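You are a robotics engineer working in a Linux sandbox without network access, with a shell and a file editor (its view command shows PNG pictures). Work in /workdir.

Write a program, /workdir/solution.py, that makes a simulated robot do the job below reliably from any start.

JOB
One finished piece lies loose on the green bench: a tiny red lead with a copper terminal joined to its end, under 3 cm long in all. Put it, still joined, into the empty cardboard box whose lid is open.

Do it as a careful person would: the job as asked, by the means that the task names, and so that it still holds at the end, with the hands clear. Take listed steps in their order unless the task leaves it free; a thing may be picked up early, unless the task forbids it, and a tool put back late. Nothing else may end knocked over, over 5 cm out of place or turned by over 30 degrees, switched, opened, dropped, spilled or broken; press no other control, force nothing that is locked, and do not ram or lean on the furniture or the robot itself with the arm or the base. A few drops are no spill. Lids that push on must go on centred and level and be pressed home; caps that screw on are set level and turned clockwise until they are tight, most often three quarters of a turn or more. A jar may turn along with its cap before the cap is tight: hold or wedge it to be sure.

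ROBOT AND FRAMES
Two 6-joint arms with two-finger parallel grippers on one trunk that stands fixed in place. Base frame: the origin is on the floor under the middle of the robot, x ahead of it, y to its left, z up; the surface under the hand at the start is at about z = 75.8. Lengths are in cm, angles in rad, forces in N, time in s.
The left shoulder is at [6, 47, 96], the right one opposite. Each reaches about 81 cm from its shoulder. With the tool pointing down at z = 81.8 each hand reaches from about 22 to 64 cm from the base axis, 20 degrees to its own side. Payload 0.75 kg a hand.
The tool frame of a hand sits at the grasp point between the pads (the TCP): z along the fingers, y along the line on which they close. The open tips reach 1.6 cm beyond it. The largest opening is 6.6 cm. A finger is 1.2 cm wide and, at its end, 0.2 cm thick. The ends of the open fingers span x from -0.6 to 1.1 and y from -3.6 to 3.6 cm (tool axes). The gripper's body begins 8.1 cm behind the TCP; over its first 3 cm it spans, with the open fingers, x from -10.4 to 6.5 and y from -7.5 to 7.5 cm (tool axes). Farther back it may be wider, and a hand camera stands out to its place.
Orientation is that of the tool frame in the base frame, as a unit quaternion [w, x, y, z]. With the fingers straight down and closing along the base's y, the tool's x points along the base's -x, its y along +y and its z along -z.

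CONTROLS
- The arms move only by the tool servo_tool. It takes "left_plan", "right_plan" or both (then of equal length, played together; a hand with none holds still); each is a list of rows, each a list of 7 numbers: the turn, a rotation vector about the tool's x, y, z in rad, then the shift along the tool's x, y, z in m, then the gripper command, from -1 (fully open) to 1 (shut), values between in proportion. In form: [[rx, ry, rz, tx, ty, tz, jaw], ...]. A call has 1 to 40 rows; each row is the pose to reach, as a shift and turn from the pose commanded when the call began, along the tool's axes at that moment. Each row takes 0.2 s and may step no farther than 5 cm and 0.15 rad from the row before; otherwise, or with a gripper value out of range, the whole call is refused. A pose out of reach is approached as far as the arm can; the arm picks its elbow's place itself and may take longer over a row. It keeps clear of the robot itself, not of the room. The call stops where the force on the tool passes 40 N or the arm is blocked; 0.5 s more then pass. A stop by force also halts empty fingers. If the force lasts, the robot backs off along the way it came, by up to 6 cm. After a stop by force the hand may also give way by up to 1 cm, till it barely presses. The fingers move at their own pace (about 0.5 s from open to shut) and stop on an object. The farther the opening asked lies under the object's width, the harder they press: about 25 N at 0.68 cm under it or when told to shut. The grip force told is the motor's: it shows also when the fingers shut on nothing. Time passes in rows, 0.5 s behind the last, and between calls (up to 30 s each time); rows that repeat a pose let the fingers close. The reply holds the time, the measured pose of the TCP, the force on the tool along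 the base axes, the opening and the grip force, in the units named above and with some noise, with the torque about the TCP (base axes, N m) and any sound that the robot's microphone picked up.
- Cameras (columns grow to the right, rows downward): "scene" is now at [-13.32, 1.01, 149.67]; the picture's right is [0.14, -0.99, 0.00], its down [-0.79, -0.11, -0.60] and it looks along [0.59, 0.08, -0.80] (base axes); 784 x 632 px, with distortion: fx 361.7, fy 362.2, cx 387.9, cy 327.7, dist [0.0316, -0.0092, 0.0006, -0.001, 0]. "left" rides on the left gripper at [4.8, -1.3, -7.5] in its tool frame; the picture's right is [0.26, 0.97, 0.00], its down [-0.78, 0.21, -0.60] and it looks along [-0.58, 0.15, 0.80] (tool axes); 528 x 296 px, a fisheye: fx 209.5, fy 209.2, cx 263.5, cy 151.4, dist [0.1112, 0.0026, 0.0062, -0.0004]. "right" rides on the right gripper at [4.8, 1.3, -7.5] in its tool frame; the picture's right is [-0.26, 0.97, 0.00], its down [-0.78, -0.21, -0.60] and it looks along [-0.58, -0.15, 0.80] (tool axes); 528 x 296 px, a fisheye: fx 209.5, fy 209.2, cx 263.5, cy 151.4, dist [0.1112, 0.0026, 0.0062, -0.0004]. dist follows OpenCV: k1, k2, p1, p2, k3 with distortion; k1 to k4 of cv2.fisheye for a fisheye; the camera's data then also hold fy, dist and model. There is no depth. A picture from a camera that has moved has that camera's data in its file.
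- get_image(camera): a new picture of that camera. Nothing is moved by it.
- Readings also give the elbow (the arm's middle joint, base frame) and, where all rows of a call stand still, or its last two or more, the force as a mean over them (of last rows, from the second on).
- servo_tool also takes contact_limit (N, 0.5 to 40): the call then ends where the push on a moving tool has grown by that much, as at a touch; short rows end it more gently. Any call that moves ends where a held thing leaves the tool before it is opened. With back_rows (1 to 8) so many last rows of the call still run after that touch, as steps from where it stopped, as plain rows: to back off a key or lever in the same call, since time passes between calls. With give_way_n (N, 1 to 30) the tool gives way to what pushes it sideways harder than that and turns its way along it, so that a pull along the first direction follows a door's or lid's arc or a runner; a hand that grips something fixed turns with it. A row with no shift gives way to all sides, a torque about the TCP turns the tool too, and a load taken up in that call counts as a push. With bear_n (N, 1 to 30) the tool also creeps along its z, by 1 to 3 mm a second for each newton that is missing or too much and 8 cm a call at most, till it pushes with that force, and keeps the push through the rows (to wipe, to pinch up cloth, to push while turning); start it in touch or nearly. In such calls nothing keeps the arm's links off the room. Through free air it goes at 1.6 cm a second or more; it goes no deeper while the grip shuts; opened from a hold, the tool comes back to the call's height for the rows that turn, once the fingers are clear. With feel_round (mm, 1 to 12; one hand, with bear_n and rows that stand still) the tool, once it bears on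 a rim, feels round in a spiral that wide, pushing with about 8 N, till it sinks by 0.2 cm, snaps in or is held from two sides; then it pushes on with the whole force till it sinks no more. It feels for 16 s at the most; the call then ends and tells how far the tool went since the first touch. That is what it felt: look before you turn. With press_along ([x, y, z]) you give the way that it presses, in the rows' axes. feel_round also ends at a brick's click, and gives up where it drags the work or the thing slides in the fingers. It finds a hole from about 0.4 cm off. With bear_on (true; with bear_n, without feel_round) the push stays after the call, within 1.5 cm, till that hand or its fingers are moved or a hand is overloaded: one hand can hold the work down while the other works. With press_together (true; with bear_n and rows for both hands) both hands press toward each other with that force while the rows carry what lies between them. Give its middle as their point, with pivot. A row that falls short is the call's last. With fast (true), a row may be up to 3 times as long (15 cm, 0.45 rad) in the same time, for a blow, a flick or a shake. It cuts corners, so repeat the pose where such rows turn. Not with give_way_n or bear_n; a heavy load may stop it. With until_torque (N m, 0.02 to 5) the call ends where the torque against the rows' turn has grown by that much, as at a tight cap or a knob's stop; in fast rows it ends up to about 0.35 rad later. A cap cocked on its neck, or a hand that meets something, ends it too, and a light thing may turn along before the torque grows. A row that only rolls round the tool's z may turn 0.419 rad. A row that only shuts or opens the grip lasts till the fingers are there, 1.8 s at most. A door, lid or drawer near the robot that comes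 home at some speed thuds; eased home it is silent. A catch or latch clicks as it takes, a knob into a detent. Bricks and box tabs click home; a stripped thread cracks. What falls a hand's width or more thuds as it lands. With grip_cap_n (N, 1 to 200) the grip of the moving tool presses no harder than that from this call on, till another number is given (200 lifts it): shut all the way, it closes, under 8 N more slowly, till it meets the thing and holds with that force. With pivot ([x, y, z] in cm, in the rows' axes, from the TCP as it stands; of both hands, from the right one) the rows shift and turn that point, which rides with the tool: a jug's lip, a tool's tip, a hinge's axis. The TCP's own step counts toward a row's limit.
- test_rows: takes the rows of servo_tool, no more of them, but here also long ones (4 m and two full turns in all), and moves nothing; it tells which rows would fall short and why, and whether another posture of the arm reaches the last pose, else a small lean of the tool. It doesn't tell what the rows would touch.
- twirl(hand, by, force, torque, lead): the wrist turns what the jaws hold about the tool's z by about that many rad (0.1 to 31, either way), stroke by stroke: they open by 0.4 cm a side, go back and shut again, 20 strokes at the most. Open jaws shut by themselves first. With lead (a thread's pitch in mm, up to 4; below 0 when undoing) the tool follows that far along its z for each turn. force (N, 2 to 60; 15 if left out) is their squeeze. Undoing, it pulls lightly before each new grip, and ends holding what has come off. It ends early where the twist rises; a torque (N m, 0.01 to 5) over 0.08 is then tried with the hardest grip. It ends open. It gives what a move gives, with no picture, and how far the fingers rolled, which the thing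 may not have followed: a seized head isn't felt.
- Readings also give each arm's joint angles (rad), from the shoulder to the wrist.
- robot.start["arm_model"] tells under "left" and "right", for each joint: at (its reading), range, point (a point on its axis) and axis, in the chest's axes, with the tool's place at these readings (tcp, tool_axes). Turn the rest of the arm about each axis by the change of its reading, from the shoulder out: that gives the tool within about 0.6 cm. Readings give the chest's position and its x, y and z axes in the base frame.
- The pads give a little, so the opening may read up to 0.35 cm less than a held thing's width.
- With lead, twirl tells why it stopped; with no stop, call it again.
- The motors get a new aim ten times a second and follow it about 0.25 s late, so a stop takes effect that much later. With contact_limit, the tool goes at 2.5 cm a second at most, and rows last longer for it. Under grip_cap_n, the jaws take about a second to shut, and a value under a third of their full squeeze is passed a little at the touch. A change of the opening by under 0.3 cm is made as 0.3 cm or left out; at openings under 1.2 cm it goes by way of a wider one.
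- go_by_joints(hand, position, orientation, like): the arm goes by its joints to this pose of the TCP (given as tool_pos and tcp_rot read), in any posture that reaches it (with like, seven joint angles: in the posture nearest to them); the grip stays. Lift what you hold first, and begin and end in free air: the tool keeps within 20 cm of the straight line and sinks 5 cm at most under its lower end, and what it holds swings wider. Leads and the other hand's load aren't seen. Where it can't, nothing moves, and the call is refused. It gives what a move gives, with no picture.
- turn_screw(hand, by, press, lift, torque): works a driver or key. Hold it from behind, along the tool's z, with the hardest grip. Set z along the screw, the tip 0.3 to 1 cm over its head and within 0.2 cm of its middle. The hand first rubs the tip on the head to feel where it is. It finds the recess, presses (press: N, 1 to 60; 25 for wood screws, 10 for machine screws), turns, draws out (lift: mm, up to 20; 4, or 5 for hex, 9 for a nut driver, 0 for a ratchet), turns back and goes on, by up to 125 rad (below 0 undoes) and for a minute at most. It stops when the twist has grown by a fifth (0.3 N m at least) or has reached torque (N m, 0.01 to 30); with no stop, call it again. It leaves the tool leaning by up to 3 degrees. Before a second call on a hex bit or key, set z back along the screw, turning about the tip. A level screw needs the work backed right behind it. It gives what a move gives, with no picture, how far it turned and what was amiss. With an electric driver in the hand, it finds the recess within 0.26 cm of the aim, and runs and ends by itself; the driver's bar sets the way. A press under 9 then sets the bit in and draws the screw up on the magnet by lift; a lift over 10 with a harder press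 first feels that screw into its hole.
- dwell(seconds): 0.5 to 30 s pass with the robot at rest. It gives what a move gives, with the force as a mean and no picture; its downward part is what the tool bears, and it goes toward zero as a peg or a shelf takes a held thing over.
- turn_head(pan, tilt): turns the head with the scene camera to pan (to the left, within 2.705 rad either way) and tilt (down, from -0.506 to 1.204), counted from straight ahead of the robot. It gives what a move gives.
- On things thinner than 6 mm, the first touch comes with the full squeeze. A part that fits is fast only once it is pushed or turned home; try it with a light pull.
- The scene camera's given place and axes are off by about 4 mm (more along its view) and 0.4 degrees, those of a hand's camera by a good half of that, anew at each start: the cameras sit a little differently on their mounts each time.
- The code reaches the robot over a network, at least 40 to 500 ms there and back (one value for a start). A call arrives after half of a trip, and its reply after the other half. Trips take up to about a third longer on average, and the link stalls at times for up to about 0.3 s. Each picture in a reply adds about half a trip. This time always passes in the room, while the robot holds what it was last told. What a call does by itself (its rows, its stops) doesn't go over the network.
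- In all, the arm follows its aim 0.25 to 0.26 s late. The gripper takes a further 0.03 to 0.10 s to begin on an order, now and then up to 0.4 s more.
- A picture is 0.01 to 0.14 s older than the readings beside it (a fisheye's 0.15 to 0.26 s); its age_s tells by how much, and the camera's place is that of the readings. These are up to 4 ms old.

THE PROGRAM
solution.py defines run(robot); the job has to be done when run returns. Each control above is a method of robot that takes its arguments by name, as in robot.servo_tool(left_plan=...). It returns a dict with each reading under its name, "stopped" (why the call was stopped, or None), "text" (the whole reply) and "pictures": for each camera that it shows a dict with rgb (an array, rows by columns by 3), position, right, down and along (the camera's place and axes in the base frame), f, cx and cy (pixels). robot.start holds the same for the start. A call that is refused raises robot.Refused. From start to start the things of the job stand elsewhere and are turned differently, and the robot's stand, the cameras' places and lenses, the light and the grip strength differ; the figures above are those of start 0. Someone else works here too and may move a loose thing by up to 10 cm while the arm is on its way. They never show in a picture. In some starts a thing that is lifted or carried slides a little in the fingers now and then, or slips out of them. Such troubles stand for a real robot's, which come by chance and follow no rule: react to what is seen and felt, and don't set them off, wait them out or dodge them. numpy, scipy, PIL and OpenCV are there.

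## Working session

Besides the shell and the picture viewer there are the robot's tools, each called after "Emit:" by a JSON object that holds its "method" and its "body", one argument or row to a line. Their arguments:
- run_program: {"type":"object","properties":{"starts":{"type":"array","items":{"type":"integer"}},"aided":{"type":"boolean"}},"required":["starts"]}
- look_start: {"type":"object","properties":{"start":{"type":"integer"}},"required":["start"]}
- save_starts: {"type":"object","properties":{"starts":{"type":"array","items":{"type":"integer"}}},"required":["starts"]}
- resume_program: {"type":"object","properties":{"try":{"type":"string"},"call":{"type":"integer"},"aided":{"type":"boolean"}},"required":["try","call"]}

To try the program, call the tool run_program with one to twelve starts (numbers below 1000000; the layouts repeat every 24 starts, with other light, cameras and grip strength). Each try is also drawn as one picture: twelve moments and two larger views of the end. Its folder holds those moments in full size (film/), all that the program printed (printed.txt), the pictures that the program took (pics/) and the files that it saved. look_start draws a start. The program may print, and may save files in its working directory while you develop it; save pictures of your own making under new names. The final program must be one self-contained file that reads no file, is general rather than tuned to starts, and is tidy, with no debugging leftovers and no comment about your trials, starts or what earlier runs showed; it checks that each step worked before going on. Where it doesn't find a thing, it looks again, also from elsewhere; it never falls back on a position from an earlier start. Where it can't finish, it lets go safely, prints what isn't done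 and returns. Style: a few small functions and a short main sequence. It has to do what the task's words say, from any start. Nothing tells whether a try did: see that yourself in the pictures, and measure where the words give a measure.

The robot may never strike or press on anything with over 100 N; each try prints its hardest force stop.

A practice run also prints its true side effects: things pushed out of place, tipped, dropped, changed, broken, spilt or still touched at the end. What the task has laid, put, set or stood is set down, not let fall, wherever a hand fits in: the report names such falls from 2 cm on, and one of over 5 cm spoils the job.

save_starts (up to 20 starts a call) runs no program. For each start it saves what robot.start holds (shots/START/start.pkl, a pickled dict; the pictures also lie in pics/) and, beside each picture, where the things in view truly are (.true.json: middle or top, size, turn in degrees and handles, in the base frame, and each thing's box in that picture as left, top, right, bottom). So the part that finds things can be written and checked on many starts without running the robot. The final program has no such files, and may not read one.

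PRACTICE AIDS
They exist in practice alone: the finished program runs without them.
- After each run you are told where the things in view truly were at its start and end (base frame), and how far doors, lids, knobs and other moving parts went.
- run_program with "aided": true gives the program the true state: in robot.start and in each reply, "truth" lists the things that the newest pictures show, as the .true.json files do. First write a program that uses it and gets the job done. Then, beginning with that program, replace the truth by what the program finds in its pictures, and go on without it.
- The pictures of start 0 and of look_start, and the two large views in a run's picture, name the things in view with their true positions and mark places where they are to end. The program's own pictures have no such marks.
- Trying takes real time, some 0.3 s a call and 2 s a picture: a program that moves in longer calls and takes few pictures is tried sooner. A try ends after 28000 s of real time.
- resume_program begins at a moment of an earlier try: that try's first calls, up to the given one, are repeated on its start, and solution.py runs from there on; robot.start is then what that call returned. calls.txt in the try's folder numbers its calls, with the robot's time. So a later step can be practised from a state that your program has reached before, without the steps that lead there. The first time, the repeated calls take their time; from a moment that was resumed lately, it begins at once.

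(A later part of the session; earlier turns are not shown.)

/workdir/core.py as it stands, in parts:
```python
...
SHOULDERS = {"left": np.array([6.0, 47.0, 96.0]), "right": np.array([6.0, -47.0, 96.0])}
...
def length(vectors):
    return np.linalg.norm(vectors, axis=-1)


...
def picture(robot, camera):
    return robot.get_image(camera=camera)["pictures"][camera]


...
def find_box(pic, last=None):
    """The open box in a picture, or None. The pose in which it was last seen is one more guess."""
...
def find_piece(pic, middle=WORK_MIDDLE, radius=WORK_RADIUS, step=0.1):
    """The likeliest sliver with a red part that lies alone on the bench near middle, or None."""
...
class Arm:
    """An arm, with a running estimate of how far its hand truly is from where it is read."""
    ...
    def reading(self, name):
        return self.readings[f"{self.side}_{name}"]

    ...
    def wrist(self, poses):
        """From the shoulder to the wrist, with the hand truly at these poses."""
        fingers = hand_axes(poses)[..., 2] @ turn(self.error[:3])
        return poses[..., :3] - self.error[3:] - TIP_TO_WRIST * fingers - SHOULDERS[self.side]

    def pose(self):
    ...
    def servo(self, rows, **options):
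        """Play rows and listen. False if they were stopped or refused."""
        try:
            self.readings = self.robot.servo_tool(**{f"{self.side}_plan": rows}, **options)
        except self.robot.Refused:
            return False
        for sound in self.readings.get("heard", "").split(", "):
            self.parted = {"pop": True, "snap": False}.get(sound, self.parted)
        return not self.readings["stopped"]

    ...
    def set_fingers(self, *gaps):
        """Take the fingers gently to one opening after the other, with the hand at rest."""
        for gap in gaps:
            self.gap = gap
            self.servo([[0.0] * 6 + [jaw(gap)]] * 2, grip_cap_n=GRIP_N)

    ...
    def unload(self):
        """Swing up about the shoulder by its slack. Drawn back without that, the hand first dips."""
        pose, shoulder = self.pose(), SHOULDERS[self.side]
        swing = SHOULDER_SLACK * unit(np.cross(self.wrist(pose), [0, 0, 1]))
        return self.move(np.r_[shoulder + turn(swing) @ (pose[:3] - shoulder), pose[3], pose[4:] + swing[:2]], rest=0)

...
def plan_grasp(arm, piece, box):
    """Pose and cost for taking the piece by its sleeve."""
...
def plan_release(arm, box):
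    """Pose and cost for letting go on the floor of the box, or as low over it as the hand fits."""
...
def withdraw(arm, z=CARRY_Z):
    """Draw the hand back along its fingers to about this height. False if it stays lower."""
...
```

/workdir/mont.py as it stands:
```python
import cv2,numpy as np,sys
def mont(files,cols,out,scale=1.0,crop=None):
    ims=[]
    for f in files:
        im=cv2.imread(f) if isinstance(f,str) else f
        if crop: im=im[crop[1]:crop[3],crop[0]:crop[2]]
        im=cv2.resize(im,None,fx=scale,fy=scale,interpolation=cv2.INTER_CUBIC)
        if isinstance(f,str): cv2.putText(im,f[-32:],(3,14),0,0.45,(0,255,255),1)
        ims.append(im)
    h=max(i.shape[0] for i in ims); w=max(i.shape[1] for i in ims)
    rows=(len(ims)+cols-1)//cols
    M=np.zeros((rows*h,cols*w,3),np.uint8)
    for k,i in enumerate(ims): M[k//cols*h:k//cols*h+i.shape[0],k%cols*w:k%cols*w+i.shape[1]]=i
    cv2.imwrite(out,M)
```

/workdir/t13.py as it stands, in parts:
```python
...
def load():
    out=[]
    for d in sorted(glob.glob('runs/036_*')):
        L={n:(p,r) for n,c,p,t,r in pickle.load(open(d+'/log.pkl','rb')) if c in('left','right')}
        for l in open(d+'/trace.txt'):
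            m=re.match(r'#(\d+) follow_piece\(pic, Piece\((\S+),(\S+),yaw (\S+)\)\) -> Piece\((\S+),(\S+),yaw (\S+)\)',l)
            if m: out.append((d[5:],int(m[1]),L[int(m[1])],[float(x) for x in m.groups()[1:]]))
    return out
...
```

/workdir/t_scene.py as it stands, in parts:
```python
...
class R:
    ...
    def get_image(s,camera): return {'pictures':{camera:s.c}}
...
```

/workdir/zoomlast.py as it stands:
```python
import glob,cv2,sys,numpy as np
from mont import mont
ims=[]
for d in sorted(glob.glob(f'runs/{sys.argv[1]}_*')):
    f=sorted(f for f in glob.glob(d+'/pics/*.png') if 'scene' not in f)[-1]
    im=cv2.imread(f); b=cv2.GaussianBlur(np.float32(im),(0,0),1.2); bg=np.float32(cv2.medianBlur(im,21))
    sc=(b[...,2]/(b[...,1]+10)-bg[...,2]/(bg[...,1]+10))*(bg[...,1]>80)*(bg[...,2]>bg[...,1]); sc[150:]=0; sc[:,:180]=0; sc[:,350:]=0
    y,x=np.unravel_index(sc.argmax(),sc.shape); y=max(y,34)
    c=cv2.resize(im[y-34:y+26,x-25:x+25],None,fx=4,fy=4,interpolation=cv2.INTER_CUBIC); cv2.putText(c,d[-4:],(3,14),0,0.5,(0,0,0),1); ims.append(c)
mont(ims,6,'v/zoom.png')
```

View /workdir/v/zoom.png

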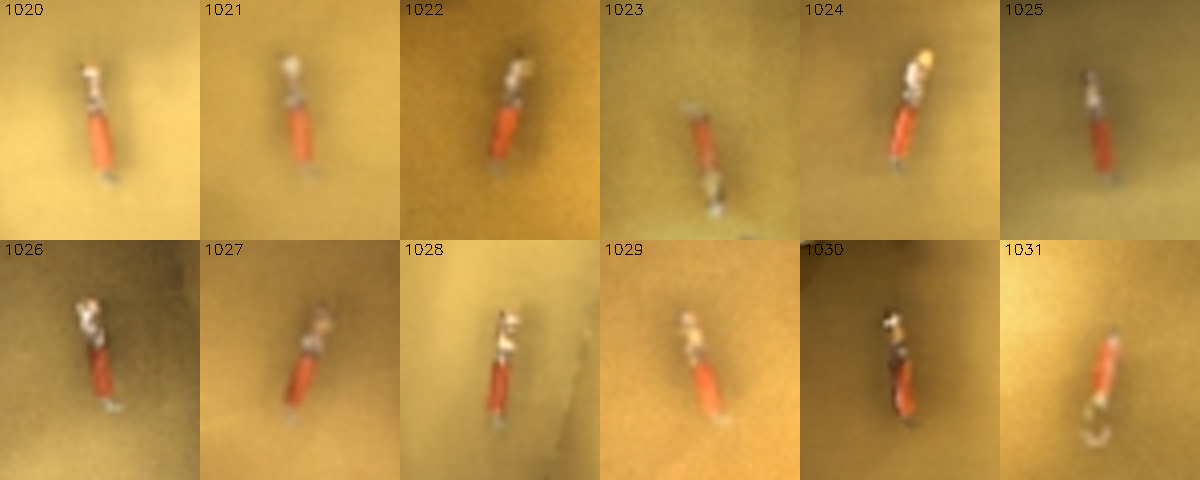

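View /workdir/v/last.png

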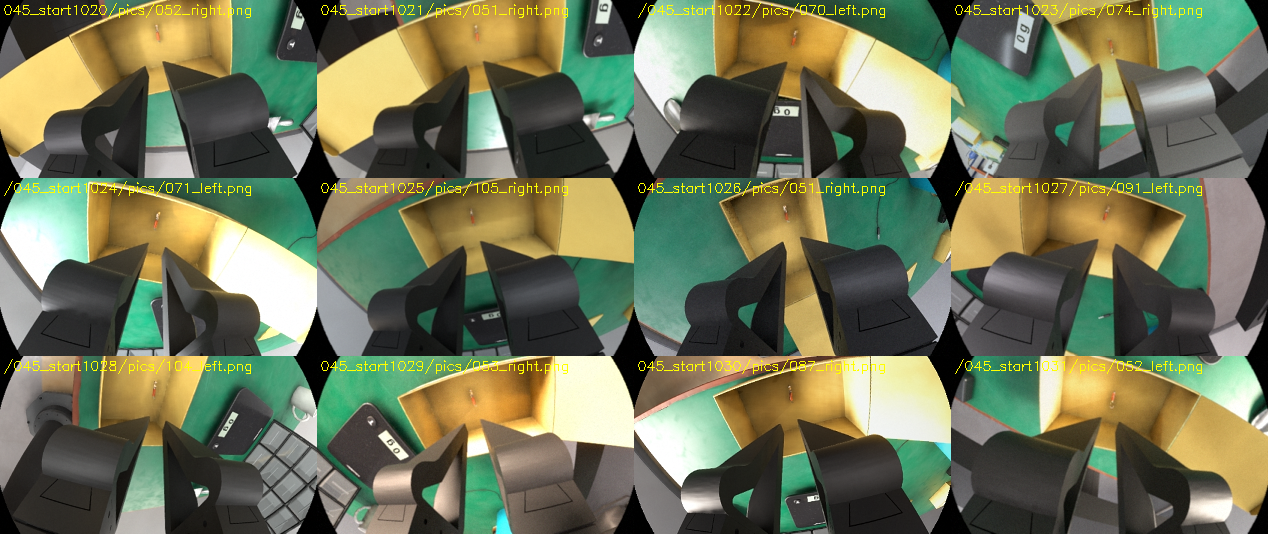

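View /workdir/v/a.png

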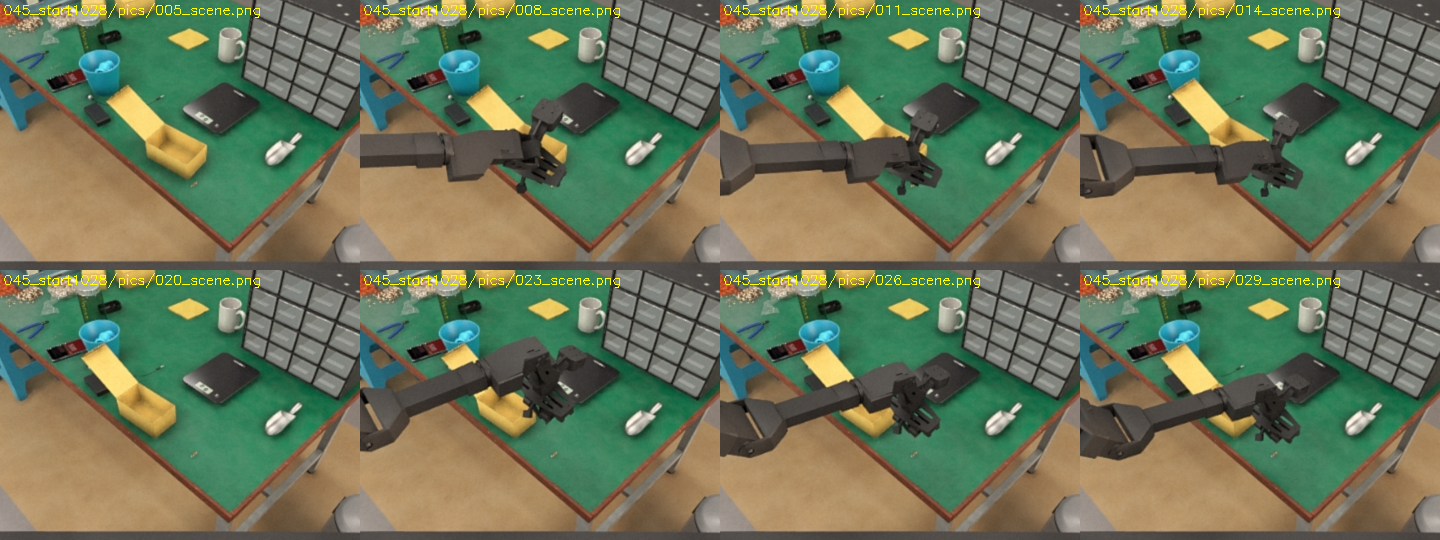

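Emit:
{"method": "run_program", "body": {
  "starts": [2016,2017,2018,2019,2020,2021,2022,2023,2024,2025,2026,2027]
}}

```text
start 2016: the program ran to its end; ended at 98 s after 65 calls; force stops 0; side effects: none; picture: runs/046_start2016/film.png
truly, at the start (base frame, cm): joined copper terminal middle [37.0, -5.0, 76.3], turned 0.0 degrees; packing box middle [42.7, 19.5, 79.2], turned -12.0 degrees; packing box lid middle [45.6, 33.5, 86.4], turned to 150.0 degrees (shut 0.0, open 150.0); joined red lead middle [38.1, -4.9, 76.2], turned 0.0 degrees; power bank middle [35.5, 37.0, 77.1], turned -98.0 degrees; earphone cord middle [46.1, 36.2, 76.1]; used blue glove middle [46.7, 47.0, 81.3]; teal scrap pail middle [46.4, 47.4, 81.3], turned -90.0 degrees; earphone middle [39.3, 46.2, 76.7], turned -85.0 degrees; parts scale tare button middle [58.4, 5.5, 77.9], slid to -0.0 (shut 0.0, open 0.2); tea bottle cap middle [53.3, 60.7, 93.3], turned -162.0 degrees
truly, at the end (base frame, cm): joined copper terminal middle [41.3, 20.0, 76.7], turned -13.0 degrees; packing box middle [42.7, 19.5, 79.2], turned -12.0 degrees; packing box lid middle [45.6, 33.5, 86.4], turned to 150.0 degrees (shut 0.0, open 150.0); power bank middle [35.5, 37.0, 77.1], turned -98.0 degrees; earphone middle [39.3, 46.2, 76.7], turned -85.0 degrees; used blue glove middle [46.7, 47.0, 81.3]; teal scrap pail middle [46.4, 47.4, 81.3], turned -90.0 degrees; tea bottle cap middle [53.3, 60.7, 93.3], turned -162.0 degrees; earphone cord middle [46.1, 36.2, 76.1]; phone middle [40.6, 59.8, 76.4], turned -102.0 degrees; joined red lead middle [42.4, 19.8, 76.6], turned -13.0 degrees; tea bottle middle [53.3, 60.7, 85.0], turned -162.0 degrees
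truly, parts that move: packing box lid turns from 0 (shut) to 150 (open) degrees: 150 at the start, 150 to 150 on the way, 150 at the end; parts scale tare button slides from 0 (shut) to 2 (open) mm: -0 at the start, -0 to -0 on the way, -0 at the end
The piece lies in the box.

start 2017: the program ran to its end; ended at 85 s after 62 calls; force stops 0; side effects: none; picture: runs/046_start2017/film.png
truly, at the start (base frame, cm): joined copper terminal middle [32.0, -10.0, 76.3], turned 0.0 degrees; packing box middle [37.4, 8.5, 79.2], turned -6.0 degrees; packing box lid middle [39.0, 22.7, 86.4], turned to 150.0 degrees (shut 0.0, open 150.0); joined red lead middle [33.1, -9.9, 76.2], turned 0.0 degrees; earphone cord middle [41.1, 31.2, 76.1]; power bank middle [30.5, 32.0, 77.1], turned -98.0 degrees; earphone jack middle [51.6, 25.0, 76.3], turned -90.0 degrees; used blue glove middle [41.7, 42.0, 81.3]; teal scrap pail middle [41.4, 42.4, 81.3], turned -90.0 degrees; parts scale tare button middle [53.4, 0.5, 77.9], slid to -0.0 (shut 0.0, open 0.2); earphone middle [34.3, 41.2, 76.7], turned -85.0 degrees; parts scale middle [62.0, 6.0, 76.9], turned -90.0 degrees; parts scoop middle [61.0, -20.0, 77.6], turned 0.0 degrees; tea bottle cap middle [48.3, 55.7, 93.3], turned -162.0 degrees; tea bottle middle [48.3, 55.7, 85.0], turned -162.0 degrees; phone middle [35.6, 54.8, 76.4], turned -102.0 degrees
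truly, at the end (base frame, cm): joined copper terminal middle [36.3, 8.1, 76.7], turned -5.0 degrees; packing box middle [37.4, 8.5, 79.2], turned -6.0 degrees; used blue glove middle [41.7, 42.0, 81.3]; packing box lid middle [39.0, 22.7, 86.4], turned to 150.0 degrees (shut 0.0, open 150.0); tea bottle cap middle [48.3, 55.7, 93.3], turned -162.0 degrees; power bank middle [30.5, 32.0, 77.1], turned -98.0 degrees; teal scrap pail middle [41.4, 42.4, 81.3], turned -90.0 degrees; earphone middle [34.3, 41.2, 76.7], turned -85.0 degrees; phone middle [35.6, 54.8, 76.4], turned -102.0 degrees; earphone cord middle [41.1, 31.2, 76.1]; tea bottle middle [48.3, 55.7, 85.0], turned -162.0 degrees; earphone jack middle [51.6, 25.0, 76.3], turned -90.0 degrees
truly, parts that move: packing box lid turns from 0 (shut) to 150 (open) degrees: 150 at the start, 150 to 150 on the way, 150 at the end; parts scale tare button slides from 0 (shut) to 2 (open) mm: -0 at the start, -0 to -0 on the way, -0 at the end
The piece lies in the box.

start 2018: the program ran to its end; ended at 89 s after 63 calls; force stops 0; side effects: none; picture: runs/046_start2018/film.png
truly, at the start (base frame, cm): joined copper terminal middle [27.0, -10.0, 76.3], turned 0.0 degrees; packing box middle [35.0, 4.9, 79.2], turned -89.0 degrees; packing box lid middle [49.3, 5.1, 86.4], turned to 150.0 degrees (shut 0.0, open 150.0); joined red lead middle [28.1, -9.9, 76.2], turned 0.0 degrees; parts scoop middle [56.0, -20.0, 77.6], turned 0.0 degrees; parts scale tare button middle [48.4, 0.5, 77.9], slid to -0.0 (shut 0.0, open 0.2); power bank middle [25.5, 32.0, 77.1], turned -98.0 degrees; earphone cord middle [36.1, 31.2, 76.1]; earphone jack middle [46.6, 25.0, 76.3], turned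 -90.0 degrees; parts scale middle [57.0, 6.0, 76.9], turned -90.0 degrees; used blue glove middle [36.7, 42.0, 81.3]; teal scrap pail middle [36.4, 42.4, 81.3], turned -90.0 degrees; earphone middle [29.3, 41.2, 76.7], turned -85.0 degrees
truly, at the end (base frame, cm): packing box middle [34.9, 4.9, 79.2], turned -89.0 degrees; tea bottle cap middle [43.3, 55.7, 93.3], turned -162.0 degrees; used blue glove middle [36.7, 42.0, 81.3]; teal scrap pail middle [36.4, 42.4, 81.3], turned -90.0 degrees; earphone middle [29.3, 41.2, 76.7], turned -85.0 degrees; power bank middle [25.5, 32.0, 77.1], turned -98.0 degrees; tea bottle middle [43.3, 55.7, 85.0], turned -162.0 degrees; phone middle [30.6, 54.8, 76.4], turned -102.0 degrees; earphone cord middle [36.1, 31.2, 76.1]; earphone jack middle [46.6, 25.0, 76.3], turned -90.0 degrees; nipper handle middle [27.9, 73.3, 76.5], turned to -0.0 degrees (shut 0.0, open 13.0)
truly, parts that move: packing box lid turns from 0 (shut) to 150 (open) degrees: 150 at the start, 150 to 150 on the way, 150 at the end; parts scale tare button slides from 0 (shut) to 2 (open) mm: -0 at the start, -0 to -0 on the way, -0 at the end; nipper handle turns from 0 (shut) to 13 (open) degrees: -0 at the start, -0 to -0 on the way, -0 at the end
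The piece lies in the box.

start 2019: the program ran to its end; ended at 73 s after 61 calls; force stops 0; side effects: none; picture: runs/046_start2019/film.png
truly, at the start (base frame, cm): packing box middle [42.0, 6.4, 79.2], turned -171.0 degrees; packing box lid middle [44.2, -7.7, 86.4], turned to 150.0 degrees (shut 0.0, open 150.0); joined red lead middle [33.1, -4.9, 76.2], turned 0.0 degrees; parts scale tare button middle [53.4, 5.5, 77.9], slid to -0.0 (shut 0.0, open 0.2); power bank middle [30.5, 37.0, 77.1], turned -98.0 degrees; earphone cord middle [41.1, 36.2, 76.1]; earphone jack middle [51.6, 30.0, 76.3], turned -90.0 degrees; parts scoop middle [61.0, -15.0, 77.6], turned 0.0 degrees; parts scale middle [62.0, 11.0, 76.9], turned -90.0 degrees; used blue glove middle [41.7, 47.0, 81.3]; teal scrap pail middle [41.4, 47.4, 81.3], turned -90.0 degrees; earphone middle [34.3, 46.2, 76.7], turned -85.0 degrees
truly, at the end (base frame, cm): joined copper terminal middle [40.9, 6.4, 76.7], turned 9.0 degrees; packing box middle [42.0, 6.4, 79.2], turned -171.0 degrees; power bank middle [30.5, 37.0, 77.1], turned -98.0 degrees; used blue glove middle [41.7, 47.0, 81.3]; teal scrap pail middle [41.4, 47.4, 81.3], turned -90.0 degrees; earphone middle [34.3, 46.2, 76.7], turned -85.0 degrees; tea bottle cap middle [48.3, 60.7, 93.3], turned -162.0 degrees; earphone cord middle [41.1, 36.2, 76.1]; phone middle [35.6, 59.8, 76.4], turned -102.0 degrees; tea bottle middle [48.3, 60.7, 85.0], turned -162.0 degrees; earphone jack middle [51.6, 30.0, 76.3], turned -90.0 degrees; packing box lid middle [44.2, -7.7, 86.4], turned to 150.0 degrees (shut 0.0, open 150.0)
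truly, parts that move: packing box lid turns from 0 (shut) to 150 (open) degrees: 150 at the start, 150 to 150 on the way, 150 at the end; parts scale tare button slides from 0 (shut) to 2 (open) mm: -0 at the start, -0 to -0 on the way, -0 at the end
The piece lies in the box.

start 2020: the program ran to its end; ended at 54 s after 47 calls; force stops 0; side effects: none; picture: runs/046_start2020/film.png
truly, at the start (base frame, cm): packing box middle [29.9, 2.8, 79.2], turned 19.0 degrees; packing box lid middle [25.2, 16.3, 86.4], turned to 150.0 degrees (shut 0.0, open 150.0); power bank middle [30.5, 27.0, 77.1], turned -98.0 degrees; parts scale tare button middle [53.4, -4.5, 77.9], slid to -0.0 (shut 0.0, open 0.2); earphone cord middle [41.1, 26.2, 76.1]; used blue glove middle [41.7, 37.0, 81.3]; teal scrap pail middle [41.4, 37.4, 81.3], turned -90.0 degrees; earphone middle [34.3, 36.2, 76.7], turned -85.0 degrees; parts scale middle [62.0, 1.0, 76.9], turned -90.0 degrees
truly, at the end (base frame, cm): packing box middle [29.9, 2.8, 79.2], turned 19.0 degrees; tea bottle cap middle [48.3, 50.7, 93.3], turned -162.0 degrees; used blue glove middle [41.7, 37.0, 81.3]; teal scrap pail middle [41.4, 37.4, 81.3], turned -90.0 degrees; packing box lid middle [25.2, 16.3, 86.4], turned to 150.0 degrees (shut 0.0, open 150.0); earphone middle [34.3, 36.2, 76.7], turned -85.0 degrees; power bank middle [30.5, 27.0, 77.1], turned -98.0 degrees; phone middle [35.6, 49.8, 76.4], turned -102.0 degrees; tea bottle middle [48.3, 50.7, 85.0], turned -162.0 degrees; earphone cord middle [41.1, 26.2, 76.1]; nipper handle middle [32.9, 68.3, 76.5], turned to -0.0 degrees (shut 0.0, open 13.0); blue wire nippers middle [33.4, 72.0, 76.5], turned -90.0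 degrees
truly, parts that move: packing box lid turns from 0 (shut) to 150 (open) degrees: 150 at the start, 150 to 150 on the way, 150 at the end; parts scale tare button slides from 0 (shut) to 2 (open) mm: -0 at the start, -0 to -0 on the way, -0 at the end; nipper handle turns from 0 (shut) to 13 (open) degrees: -0 at the start, -0 to -0 on the way, -0 at the end
The piece lies in the box.

start 2021: the program ran to its end; ended at 88 s after 74 calls; force stops 0; side effects: none; picture: runs/046_start2021/film.png
truly, at the start (base frame, cm): packing box middle [38.2, 1.3, 79.2], turned 62.0 degrees; packing box lid middle [25.6, 7.9, 86.4], turned to 150.0 degrees (shut 0.0, open 150.0); power bank middle [35.5, 32.0, 77.1], turned -98.0 degrees; earphone cord middle [46.1, 31.2, 76.1]; parts scale tare button middle [58.4, 0.5, 77.9], slid to -0.0 (shut 0.0, open 0.2); earphone jack middle [56.6, 25.0, 76.3], turned -90.0 degrees; used blue glove middle [46.7, 42.0, 81.3]; teal scrap pail middle [46.4, 42.4, 81.3], turned -90.0 degrees; earphone middle [39.3, 41.2, 76.7], turned -85.0 degrees; parts scale middle [67.0, 6.0, 76.9], turned -90.0 degrees
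truly, at the end (base frame, cm): packing box middle [39.9, 6.1, 79.2], turned 78.0 degrees; power bank middle [35.5, 32.0, 77.1], turned -98.0 degrees; earphone middle [39.3, 41.2, 76.7], turned -85.0 degrees; used blue glove middle [46.7, 42.0, 81.3]; teal scrap pail middle [46.4, 42.4, 81.3], turned -90.0 degrees; tea bottle cap middle [53.3, 55.7, 93.3], turned -162.0 degrees; packing box lid middle [26.0, 9.2, 86.4], turned to 150.0 degrees (shut 0.0, open 150.0); phone middle [40.6, 54.8, 76.4], turned -102.0 degrees; earphone cord middle [46.1, 31.2, 76.1]; tea bottle middle [53.3, 55.7, 85.0], turned -162.0 degrees
truly, parts that move: packing box lid turns from 0 (shut) to 150 (open) degrees: 150 at the start, 150 to 150 on the way, 150 at the end; parts scale tare button slides from 0 (shut) to 2 (open) mm: -0 at the start, -0 to -0 on the way, -0 at the end
The piece lies in the box.

start 2022: the program ran to its end; ended at 100 s after 68 calls; force stops 2, the hardest at 40 N; side effects: none; picture: runs/046_start2022/film.png
truly, at the start (base frame, cm): packing box middle [53.0, 1.9, 79.2], turned -35.0 degrees; packing box lid middle [61.1, 13.6, 86.4], turned to 150.0 degrees (shut 0.0, open 150.0); parts scoop middle [57.3, -36.1, 77.6], turned -45.0 degrees
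truly, at the end (base frame, cm): packing box middle [53.0, 1.9, 79.2], turned -35.0 degrees
truly, parts that move: packing box lid turns from 0 (shut) to 150 (open) degrees: 150 at the start, 150 to 150 on the way, 150 at the end; parts scale tare button slides from 0 (shut) to 2 (open) mm: -0 at the start, -0 to -0 on the way, -0 at the end
The piece lies in the box.

start 2023: the program ran to its end; ended at 94 s after 58 calls; force stops 0; side effects: lead was pushed out of place; lead came off; picture: runs/046_start2023/film.png
truly, at the start (base frame, cm): packing box middle [32.8, 13.1, 79.2], turned -40.0 degrees; packing box lid middle [41.9, 24.1, 86.4], turned to 150.0 degrees (shut 0.0, open 150.0); power bank middle [30.5, 32.0, 77.1], turned -98.0 degrees; earphone cord middle [41.1, 31.2, 76.1]; used blue glove middle [41.7, 42.0, 81.3]; parts scale tare button middle [53.4, 0.5, 77.9], slid to -0.0 (shut 0.0, open 0.2); teal scrap pail middle [41.4, 42.4, 81.3], turned -90.0 degrees; earphone jack middle [51.6, 25.0, 76.3], turned -90.0 degrees; earphone middle [34.3, 41.2, 76.7], turned -85.0 degrees
truly, at the end (base frame, cm): joined copper terminal middle [31.4, -8.9, 76.1], turned -76.0 degrees; packing box middle [32.8, 13.1, 79.2], turned -40.0 degrees; tea bottle cap middle [48.3, 55.7, 93.3], turned -162.0 degrees; used blue glove middle [41.7, 42.0, 81.3]; teal scrap pail middle [41.4, 42.4, 81.3], turned -90.0 degrees; power bank middle [30.5, 32.0, 77.1], turned -98.0 degrees; earphone middle [34.3, 41.2, 76.7], turned -85.0 degrees; packing box lid middle [41.9, 24.1, 86.4], turned to 150.0 degrees (shut 0.0, open 150.0); phone middle [35.6, 54.8, 76.4], turned -102.0 degrees; tea bottle middle [48.3, 55.7, 85.0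], turned -162.0 degrees; earphone cord middle [41.1, 31.2, 76.1]
truly, parts that move: packing box lid turns from 0 (shut) to 150 (open) degrees: 150 at the start, 150 to 150 on the way, 150 at the end; parts scale tare button slides from 0 (shut) to 2 (open) mm: -0 at the start, -0 to -0 on the way, -0 at the end
Not done: the joined piece is not in the box; its terminal was heard to come off.

start 2024: the program ran to its end; ended at 179 s after 140 calls; force stops 0; side effects: none; picture: runs/046_start2024/film.png
truly, at the start (base frame, cm): packing box middle [40.5, 1.7, 79.2], turned -137.0 degrees; packing box lid middle [50.3, -8.7, 86.4], turned to 150.0 degrees (shut 0.0, open 150.0); power bank middle [35.5, 27.0, 77.1], turned -98.0 degrees; earphone cord middle [46.1, 26.2, 76.1]; parts scale tare button middle [58.4, -4.5, 77.9], slid to -0.0 (shut 0.0, open 0.2); earphone jack middle [56.6, 20.0, 76.3], turned -90.0 degrees; parts scoop middle [66.0, -25.0, 77.6], turned 0.0 degrees; used blue glove middle [46.7, 37.0, 81.3]; teal scrap pail middle [46.4, 37.4, 81.3], turned -90.0 degrees; earphone middle [39.3, 36.2, 76.7], turned -85.0 degrees; parts scale middle [67.0, 1.0, 76.9], turned -90.0 degrees
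truly, at the end (base frame, cm): packing box middle [40.5, 1.7, 79.2], turned -137.0 degrees; tea bottle cap middle [53.3, 50.7, 93.3], turned -162.0 degrees; used blue glove middle [46.7, 37.0, 81.3]; earphone middle [39.3, 36.2, 76.7], turned -85.0 degrees; teal scrap pail middle [46.4, 37.4, 81.3], turned -90.0 degrees; power bank middle [35.5, 27.0, 77.1], turned -98.0 degrees; phone middle [40.6, 49.8, 76.4], turned -102.0 degrees; tea bottle middle [53.3, 50.7, 85.0], turned -162.0 degrees; earphone cord middle [46.1, 26.2, 76.1]; nipper handle middle [37.9, 68.3, 76.5], turned to -0.0 degrees (shut 0.0, open 13.0)
truly, parts that move: packing box lid turns from 0 (shut) to 150 (open) degrees: 150 at the start, 150 to 150 on the way, 150 at the end; parts scale tare button slides from 0 (shut) to 2 (open) mm: -0 at the start, -0 to -0 on the way, -0 at the end; nipper handle turns from 0 (shut) to 13 (open) degrees: -0 at the start, -0 to -0 on the way, -0 at the end
The piece lies in the box.

start 2025: the program ran to its end; ended at 98 s after 89 calls; force stops 0; side effects: none; picture: runs/046_start2025/film.png
truly, at the start (base frame, cm): joined copper terminal middle [32.0, -5.0, 76.3], turned 0.0 degrees; packing box middle [38.1, 6.7, 79.2], turned 7.0 degrees; packing box lid middle [36.4, 20.9, 86.4], turned to 150.0 degrees (shut 0.0, open 150.0); joined red lead middle [33.1, -4.9, 76.2], turned 0.0 degrees; earphone cord middle [41.1, 36.2, 76.1]; power bank middle [30.5, 37.0, 77.1], turned -98.0 degrees; earphone jack middle [51.6, 30.0, 76.3], turned -90.0 degrees; parts scale tare button middle [53.4, 5.5, 77.9], slid to -0.0 (shut 0.0, open 0.2); used blue glove middle [41.7, 47.0, 81.3]; teal scrap pail middle [41.4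, 47.4, 81.3], turned -90.0 degrees; parts scale middle [62.0, 11.0, 76.9], turned -90.0 degrees; earphone middle [34.3, 46.2, 76.7], turned -85.0 degrees; parts scoop middle [61.0, -15.0, 77.6], turned 0.0 degrees; tea bottle cap middle [48.3, 60.7, 93.3], turned -162.0 degrees
truly, at the end (base frame, cm): joined copper terminal middle [36.7, 5.9, 76.7], turned 6.0 degrees; packing box middle [38.1, 6.7, 79.2], turned 7.0 degrees; power bank middle [30.5, 37.0, 77.1], turned -98.0 degrees; used blue glove middle [41.7, 47.0, 81.3]; packing box lid middle [36.4, 20.9, 86.4], turned to 150.0 degrees (shut 0.0, open 150.0); teal scrap pail middle [41.4, 47.4, 81.3], turned -90.0 degrees; earphone middle [34.3, 46.2, 76.7], turned -85.0 degrees; tea bottle cap middle [48.3, 60.7, 93.3], turned -162.0 degrees; earphone cord middle [41.1, 36.2, 76.1]; phone middle [35.6, 59.8, 76.4], turned -102.0 degrees; tea bottle middle [48.3, 60.7, 85.0], turned -162.0 degrees; earphone jack middle [51.6, 30.0, 76.3], turned -90.0 degrees
truly, parts that move: packing box lid turns from 0 (shut) to 150 (open) degrees: 150 at the start, 150 to 150 on the way, 150 at the end; parts scale tare button slides from 0 (shut) to 2 (open) mm: -0 at the start, -0 to -0 on the way, -0 at the end
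The piece lies in the box.

start 2026: the program ran to its end; ended at 56 s after 47 calls; force stops 0; side effects: none; picture: runs/046_start2026/film.png
truly, at the start (base frame, cm): joined copper terminal middle [27.0, -10.0, 76.3], turned 0.0 degrees; packing box middle [31.6, 5.7, 79.2], turned -82.0 degrees; packing box lid middle [45.7, 7.7, 86.4], turned to 150.0 degrees (shut 0.0, open 150.0); joined red lead middle [28.1, -9.9, 76.2], turned 0.0 degrees; parts scale tare button middle [48.4, 0.5, 77.9], slid to -0.0 (shut 0.0, open 0.2); earphone jack middle [46.6, 25.0, 76.3], turned -90.0 degrees; earphone cord middle [36.1, 31.2, 76.1]; power bank middle [25.5, 32.0, 77.1], turned -98.0 degrees; parts scoop middle [56.0, -20.0, 77.6], turned 0.0 degrees; parts scale middle [57.0, 6.0, 76.9], turned -90.0 degrees; used blue glove middle [36.7, 42.0, 81.3]; teal scrap pail middle [36.4, 42.4, 81.3], turned -90.0 degrees; earphone middle [29.3, 41.2, 76.7], turned -85.0 degrees; tea bottle cap middle [43.3, 55.7, 93.3], turned -162.0 degrees
truly, at the end (base frame, cm): joined copper terminal middle [27.3, 5.1, 76.7], turned 9.0 degrees; packing box middle [31.6, 5.7, 79.2], turned -82.0 degrees; tea bottle cap middle [43.3, 55.7, 93.3], turned -162.0 degrees; used blue glove middle [36.7, 42.0, 81.3]; teal scrap pail middle [36.4, 42.4, 81.3], turned -90.0 degrees; earphone middle [29.3, 41.2, 76.7], turned -85.0 degrees; power bank middle [25.5, 32.0, 77.1], turned -98.0 degrees; tea bottle middle [43.3, 55.7, 85.0], turned -162.0 degrees; phone middle [30.6, 54.8, 76.4], turned -102.0 degrees; earphone cord middle [36.1, 31.2, 76.1]; earphone jack middle [46.6, 25.0, 76.3], turned -90.0 degrees
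truly, parts that move: packing box lid turns from 0 (shut) to 150 (open) degrees: 150 at the start, 150 to 150 on the way, 150 at the end; parts scale tare button slides from 0 (shut) to 2 (open) mm: -0 at the start, -0 to -0 on the way, -0 at the end
The piece lies in the box.

start 2027: the program ran to its end; ended at 78 s after 49 calls; force stops 0; side effects: none; picture: runs/046_start2027/film.png
truly, at the start (base frame, cm): joined copper terminal middle [32.0, -15.0, 76.3], turned 0.0 degrees; packing box middle [34.4, 13.2, 79.2], turned -88.0 degrees; packing box lid middle [48.7, 13.6, 86.4], turned to 150.0 degrees (shut 0.0, open 150.0); joined red lead middle [33.1, -14.9, 76.2], turned 0.0 degrees; power bank middle [30.5, 27.0, 77.1], turned -98.0 degrees; earphone cord middle [41.1, 26.2, 76.1]; parts scale tare button middle [53.4, -4.5, 77.9], slid to -0.0 (shut 0.0, open 0.2); used blue glove middle [41.7, 37.0, 81.3]; teal scrap pail middle [41.4, 37.4, 81.3], turned -90.0 degrees; earphone middle [34.3, 36.2, 76.7], turned -85.0 degrees; parts scoop middle [61.0, -25.0, 77.6], turned 0.0 degrees; parts scale middle [62.0, 1.0, 76.9], turned -90.0 degrees; tea bottle cap middle [48.3, 50.7, 93.3], turned -162.0 degrees; tea bottle middle [48.3, 50.7, 85.0], turned -162.0 degrees; phone middle [35.6, 49.8, 76.4], turned -102.0 degrees
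truly, at the end (base frame, cm): joined copper terminal middle [34.0, 14.9, 76.7], turned 171.0 degrees; packing box middle [34.4, 13.2, 79.2], turned -88.0 degrees; tea bottle cap middle [48.3, 50.7, 93.3], turned -162.0 degrees; used blue glove middle [41.7, 37.0, 81.3]; teal scrap pail middle [41.4, 37.4, 81.3], turned -90.0 degrees; earphone middle [34.3, 36.2, 76.7], turned -85.0 degrees; power bank middle [30.5, 27.0, 77.1], turned -98.0 degrees; phone middle [35.6, 49.8, 76.4], turned -102.0 degrees; tea bottle middle [48.3, 50.7, 85.0], turned -162.0 degrees; earphone cord middle [41.1, 26.2, 76.1]; joined red lead middle [32.9, 15.0, 76.6], turned 171.0 degrees; nipper handle middle [32.9, 68.3, 76.5], turned to -0.0 degrees (shut 0.0, open 13.0); packing box lid middle [48.7, 13.6, 86.4], turned to 150.0 degrees (shut 0.0, open 150.0); blue wire nippers middle [33.4, 72.0, 76.5], turned -90.0 degrees
truly, parts that move: packing box lid turns from 0 (shut) to 150 (open) degrees: 150 at the start, 150 to 150 on the way, 150 at the end; parts scale tare button slides from 0 (shut) to 2 (open) mm: -0 at the start, -0 to -0 on the way, -0 at the end; nipper handle turns from 0 (shut) to 13 (open) degrees: -0 at the start, -0 to -0 on the way, -0 at the end
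The piece lies in the box.
```

```bash
cd /workdir && awk '{$3=""; printf "%s; ", $0}' runs/046_start2023/calls.txt | sed 's/servo_tool/s/g; s/get_image/g/g' | fold -w 220; echo; ls runs/046_start2023/pics/*.png | xargs -n1 basename | tr '\n' ' '; python - <<'E'
import glob
from mont import mont
fs=[f for f in sorted(glob.glob('runs/046_start2023/pics/*.png')) if 'scene' not in f and '/000_' not in f]
mont(fs[-10:],5,'v/a.png',2.4,(205,40,325,160))
E
python zoomlast.py 046
```

```text
1 2.0  s; 2 4.5  s; 3 6.0  turn_head; 4 6.2  g; 5 12.2  s; 6 12.4  g; 7 16.3  s; 8 17.5  turn_head; 9 17.8  g; 10 24.0  s; 11 24.2  g; 12 25.2  g; 13 26.9  s; 14 27.1  g; 15 28.0  g; 16 29.8  s; 17 30.2  g; 18 31.3  g; 1
9 33.0  s; 20 33.2  g; 21 33.5  g; 22 34.7  s; 23 34.9  g; 24 37.9  s; 25 38.1  g; 26 40.3  s; 27 41.4  s; 28 44.3  s; 29 44.5  g; 30 46.2  s; 31 47.8  s; 32 49.3  s; 33 50.6  s; 34 50.8  g; 35 51.1  g; 36 52.3  s; 37 53
.5  s; 38 53.7  g; 39 56.7  s; 40 57.0  g; 41 58.9  s; 42 60.0  s; 43 62.9  s; 44 63.1  g; 45 65.1  s; 46 66.7  s; 47 67.8  s; 48 68.7  s; 49 72.5  s; 50 75.8  s; 51 76.0  g; 52 80.4  s; 53 82.3  s; 54 83.9  s; 55 85.6  
s; 56 87.1  s; 57 90.6  s; 58 93.7  s; 
000_left.png 000_right.png 000_scene.png 005_scene.png 008_scene.png 012_scene.png 015_scene.png 016_left.png 018_scene.png 019_left.png 021_scene.png 022_left.png 024_left.png 025_left.png 027_left.png 030_left.png 035_left.png 041_left.png 042_left.png 045_left.png 048_left.png 053_left.png 062_scene.png Traceback (most recent call last):
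  File "/workdir/zoomlast.py", line 9, in <module>
    c=cv2.resize(im[y-34:y+26,x-25:x+25],None,fx=4,fy=4,interpolation=cv2.INTER_CUBIC); cv2.putText(c,d[-4:],(3,14),0,0.5,(0,0,0),1); ims.append(c)
cv2.error: OpenCV(4.12.0) /io/opencv/modules/imgproc/src/resize.cpp:4208: error: (-215:Assertion failed) !ssize.empty() in function 'resize'
```

View /workdir/v/a.png

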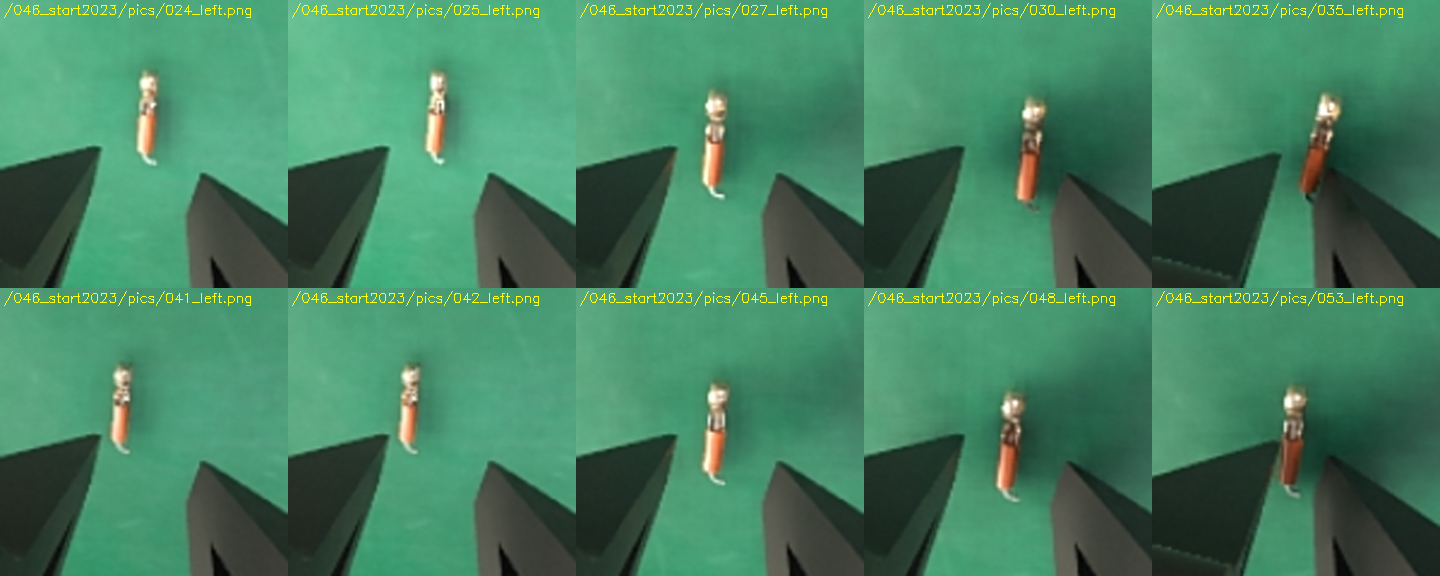

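View /workdir/v/zoom.png

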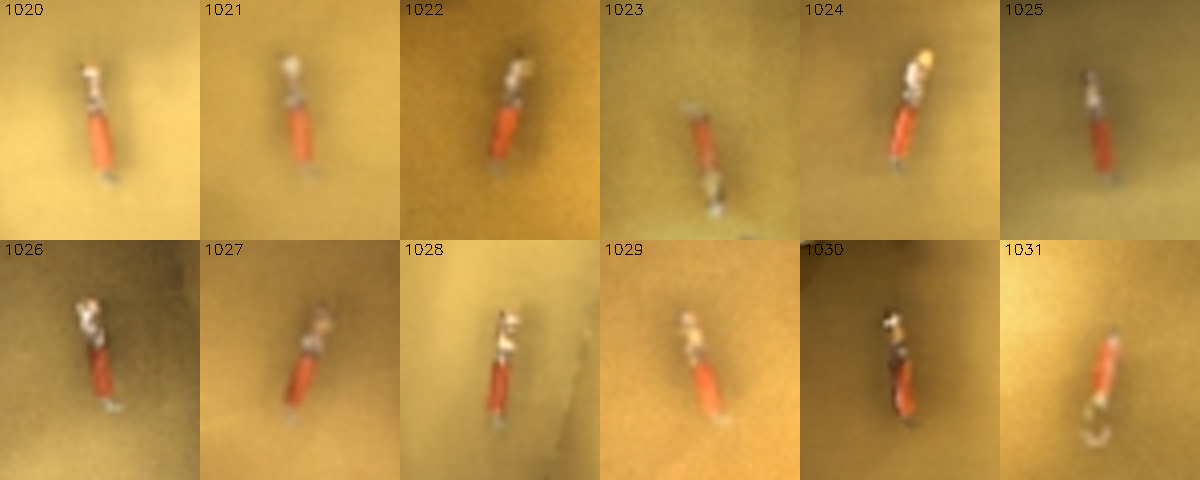

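```bash
cd /workdir && sed -i 's/y=max(y,34)/y=max(y,34); x=max(x,25)/' zoomlast.py && python zoomlast.py 046; cat > res_tail.py <<'E'


def run(robot):
    np.set_printoptions(suppress=True, precision=2, linewidth=200)
    arm = Arm(robot, "left")
    def say(tag):
        r = arm.readings
        t = {x['name'].split()[-1]: np.round(x.get('centre', x.get('middle')), 2) for x in robot.get_image(camera="left").get('truth') or [] if 'joined' in x['name']}
        print(tag, 'pose', arm.pose()[:3], np.degrees(arm.pose()[3:]), 'wrist %.1f' % length(arm.wrist(arm.pose())), 'gap', arm.reading('finger_gap'), 'grip', arm.reading('grasp_force'), 'F', arm.reading('force'), r.get('heard'), t)
    say('start')
    for g in GAPS:
        arm.set_fingers(g); say(g)
    arm.unload(); say('unload')
    withdraw(arm); say('up')
    robot.turn_head(pan=-2.5, tilt=0.0); robot.get_image(camera='scene')
GAPS = (0.46, 0, 0)
E
cat core.py res_tail.py > solution.py
```

```text
(no output)
```

View /workdir/v/zoom.png

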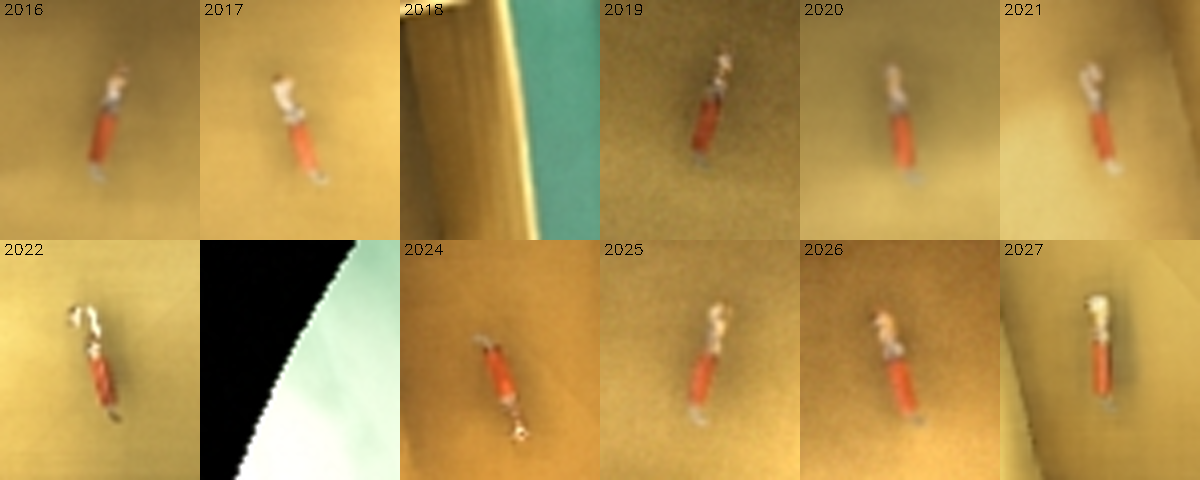

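Emit:
{"method": "resume_program", "body": {
  "try": "046_start2023",
  "call": 44,
  "aided": true
}}

```text
start 2023: the program ran to its end; ended at 78 s after 14 calls; force stops 0; side effects: lead is still touched; picture: runs/047_start2023/film.png
truly, at the start (base frame, cm): packing box middle [32.8, 13.1, 79.2], turned -40.0 degrees; packing box lid middle [41.9, 24.1, 86.4], turned to 150.0 degrees (shut 0.0, open 150.0); power bank middle [30.5, 32.0, 77.1], turned -98.0 degrees; earphone cord middle [41.1, 31.2, 76.1]; used blue glove middle [41.7, 42.0, 81.3]; parts scale tare button middle [53.4, 0.5, 77.9], slid to -0.0 (shut 0.0, open 0.2); teal scrap pail middle [41.4, 42.4, 81.3], turned -90.0 degrees; earphone jack middle [51.6, 25.0, 76.3], turned -90.0 degrees; earphone middle [34.3, 41.2, 76.7], turned -85.0 degrees
truly, at the end (base frame, cm): joined copper terminal middle [28.2, -7.3, 93.9], turned 87.0 degrees; packing box middle [32.8, 13.1, 79.2], turned -40.0 degrees; joined red lead middle [29.3, -7.5, 93.7], turned 87.0 degrees; parts scale tare button middle [53.4, 0.5, 77.9], slid to -0.0 (shut 0.0, open 0.2); packing box lid middle [41.9, 24.1, 86.4], turned to 150.0 degrees (shut 0.0, open 150.0); parts scale middle [62.0, 6.0, 76.9], turned -90.0 degrees; earphone jack middle [51.6, 25.0, 76.3], turned -90.0 degrees; earphone cord middle [41.1, 31.2, 76.1]
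truly, parts that move: packing box lid turns from 0 (shut) to 150 (open) degrees: 150 at the start, 150 to 150 on the way, 150 at the end; parts scale tare button slides from 0 (shut) to 2 (open) mm: -0 at the start, -0 to -0 on the way, -0 at the end
start pose [33.56 -9.83 76.22] [-15.43  -7.69 -13.11] wrist 58.5 gap 0.93 grip 1.8 F [3.7, -10.7, 10.6] None {'terminal': array([ 32. , -10. ,  76.3]), 'lead': array([ 33.1, -10.1,  76.2])}
0.46 pose [33.58 -9.86 76.21] [-15.54  -7.72 -13.21] wrist 58.6 gap 0.4 grip 0.0 F [-3.2, 6.4, 5.9] None {'terminal': array([32. , -9.6, 76.3]), 'lead': array([33.1, -9.9, 76.2])}
0 pose [33.6  -9.88 76.21] [-15.54  -7.83 -13.2 ] wrist 58.5 gap 0.25 grip 8.6 F [-12.6, 28.2, 5.4] None {'terminal': array([32.1, -9.7, 76.5]), 'lead': array([33.1, -9.9, 76.3])}
0 pose [33.6  -9.88 76.21] [-15.54  -7.82 -13.09] wrist 58.6 gap 0.25 grip 8.8 F [-11.1, 24.2, 5.2] None {'terminal': array([32.1, -9.7, 76.5]), 'lead': array([33.1, -9.9, 76.3])}
unload pose [ 33.63 -10.    76.42] [-15.43  -7.93 -13.19] wrist 58.6 gap 0.25 grip 8.1 F [-0.5, 2.2, -3.5] None {'terminal': array([32.1, -9.8, 76.7]), 'lead': array([ 33.2, -10. ,  76.5])}
up pose [29.84 -7.37 93.29] [-15.44  -8.23 -13.62] wrist 57.5 gap 0.25 grip 7.9 F [0.5, 1.8, -9.0] None {'terminal': array([28.2, -7.3, 93.7]), 'lead': array([29.3, -7.5, 93.5])}
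```

```bash
cd /workdir && cp core.py solution.py && cat > t26.py <<'E'
import sys,glob,pickle,numpy as np,geo
from core import *
np.set_printoptions(suppress=True,precision=2,linewidth=200)
class R:
    def __init__(s,k): s.start=pickle.load(open(f'shots/{k}/start.pkl','rb'))
d=glob.glob(f'runs/{sys.argv[1]}*')[0]; lay=int(d.split('start')[1])%24; box=None
for n in sys.argv[2:]:
    p=geo.load(f'{d}/pics/{n}_scene.png'); b=find_box(p,box); box=b or box; pc=find_piece(p)
    print(n,'box',b and np.array(b),'piece',pc and (pc.place,round(np.degrees(pc.yaw))))
    if pc:
        for side in SHOULDERS:
            a=Arm(R(lay),side); g,c=plan_grasp(a,pc,box); r,cr=plan_release(a,box)
            print('    ',side,'grasp %.2f'%c,np.degrees(g[3:]),'release %.2f'%cr,np.degrees(r[3:]))
E
python t26.py 046_start2023 005 008 012 015; python t26.py 044_start1015 005; python - <<'E'
import glob
from mont import mont
d='runs/046_start2023/pics/'
import cv2
ims=[cv2.resize(cv2.imread(d+n+'_scene.png')[180:380,220:520],None,fx=1.48,fy=1.48,interpolation=cv2.INTER_CUBIC) for n in ('005','008')]
mont(ims+[sorted(glob.glob('runs/046_start2018/pics/*t.png'))[-1]],3,'v/a.png')
E
```

```text
005 box [39.41 19.17  2.17] piece (array([ 32.66, -10.58,  76.2 ]), -180)
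     left grasp 2.56 [ -7.16  -7.83 -15.48] release 0.24 [-55.79  -0.17   0.32]
     right grasp 0.25 [ 0.4   0.03 -5.17] release 15.60 [ 85.26  34.92 -14.12]
008 box [37.51 17.31  2.18] piece (array([ 32.73, -10.58,  76.2 ]), -179)
     left grasp 2.59 [ -7.05  -7.81 -15.49] release 0.25 [-55.26  -0.08   0.37]
     right grasp 0.25 [ 0.5   0.12 -5.17] release 10.26 [  8.33  35.27 -13.89]
012 box [38.11 18.26  2.35] piece (array([ 32.66, -10.57,  76.2 ]), -179)
     left grasp 2.87 [-10.28  -7.99 -10.63] release 0.24 [-45.12   0.72   0.81]
     right grasp 0.25 [ 0.53  0.11 -5.16] release 12.41 [ 15.04  36.65 -15.93]
015 box [37.29 17.58  2.35] piece (array([ 32.73, -10.58,  76.2 ]), -179)
     left grasp 2.75 [ -9.97  -8.34 -11.76] release 0.25 [-45.47   0.98   0.73]
     right grasp 0.25 [ 0.5   0.12 -5.17] release 10.51 [ 16.08  34.06 -14.88]
005 box [33.64 12.7   5.59] piece (array([ 33.68, -10.47,  76.2 ]), 178)
     left grasp 2.62 [-10.    -8.47 -16.41] release 0.23 [-38.78  -0.14   0.84]
     right grasp 0.25 [-1.87  0.   -5.17] release 1.44 [ 50.94  16.45 -11.53]
```

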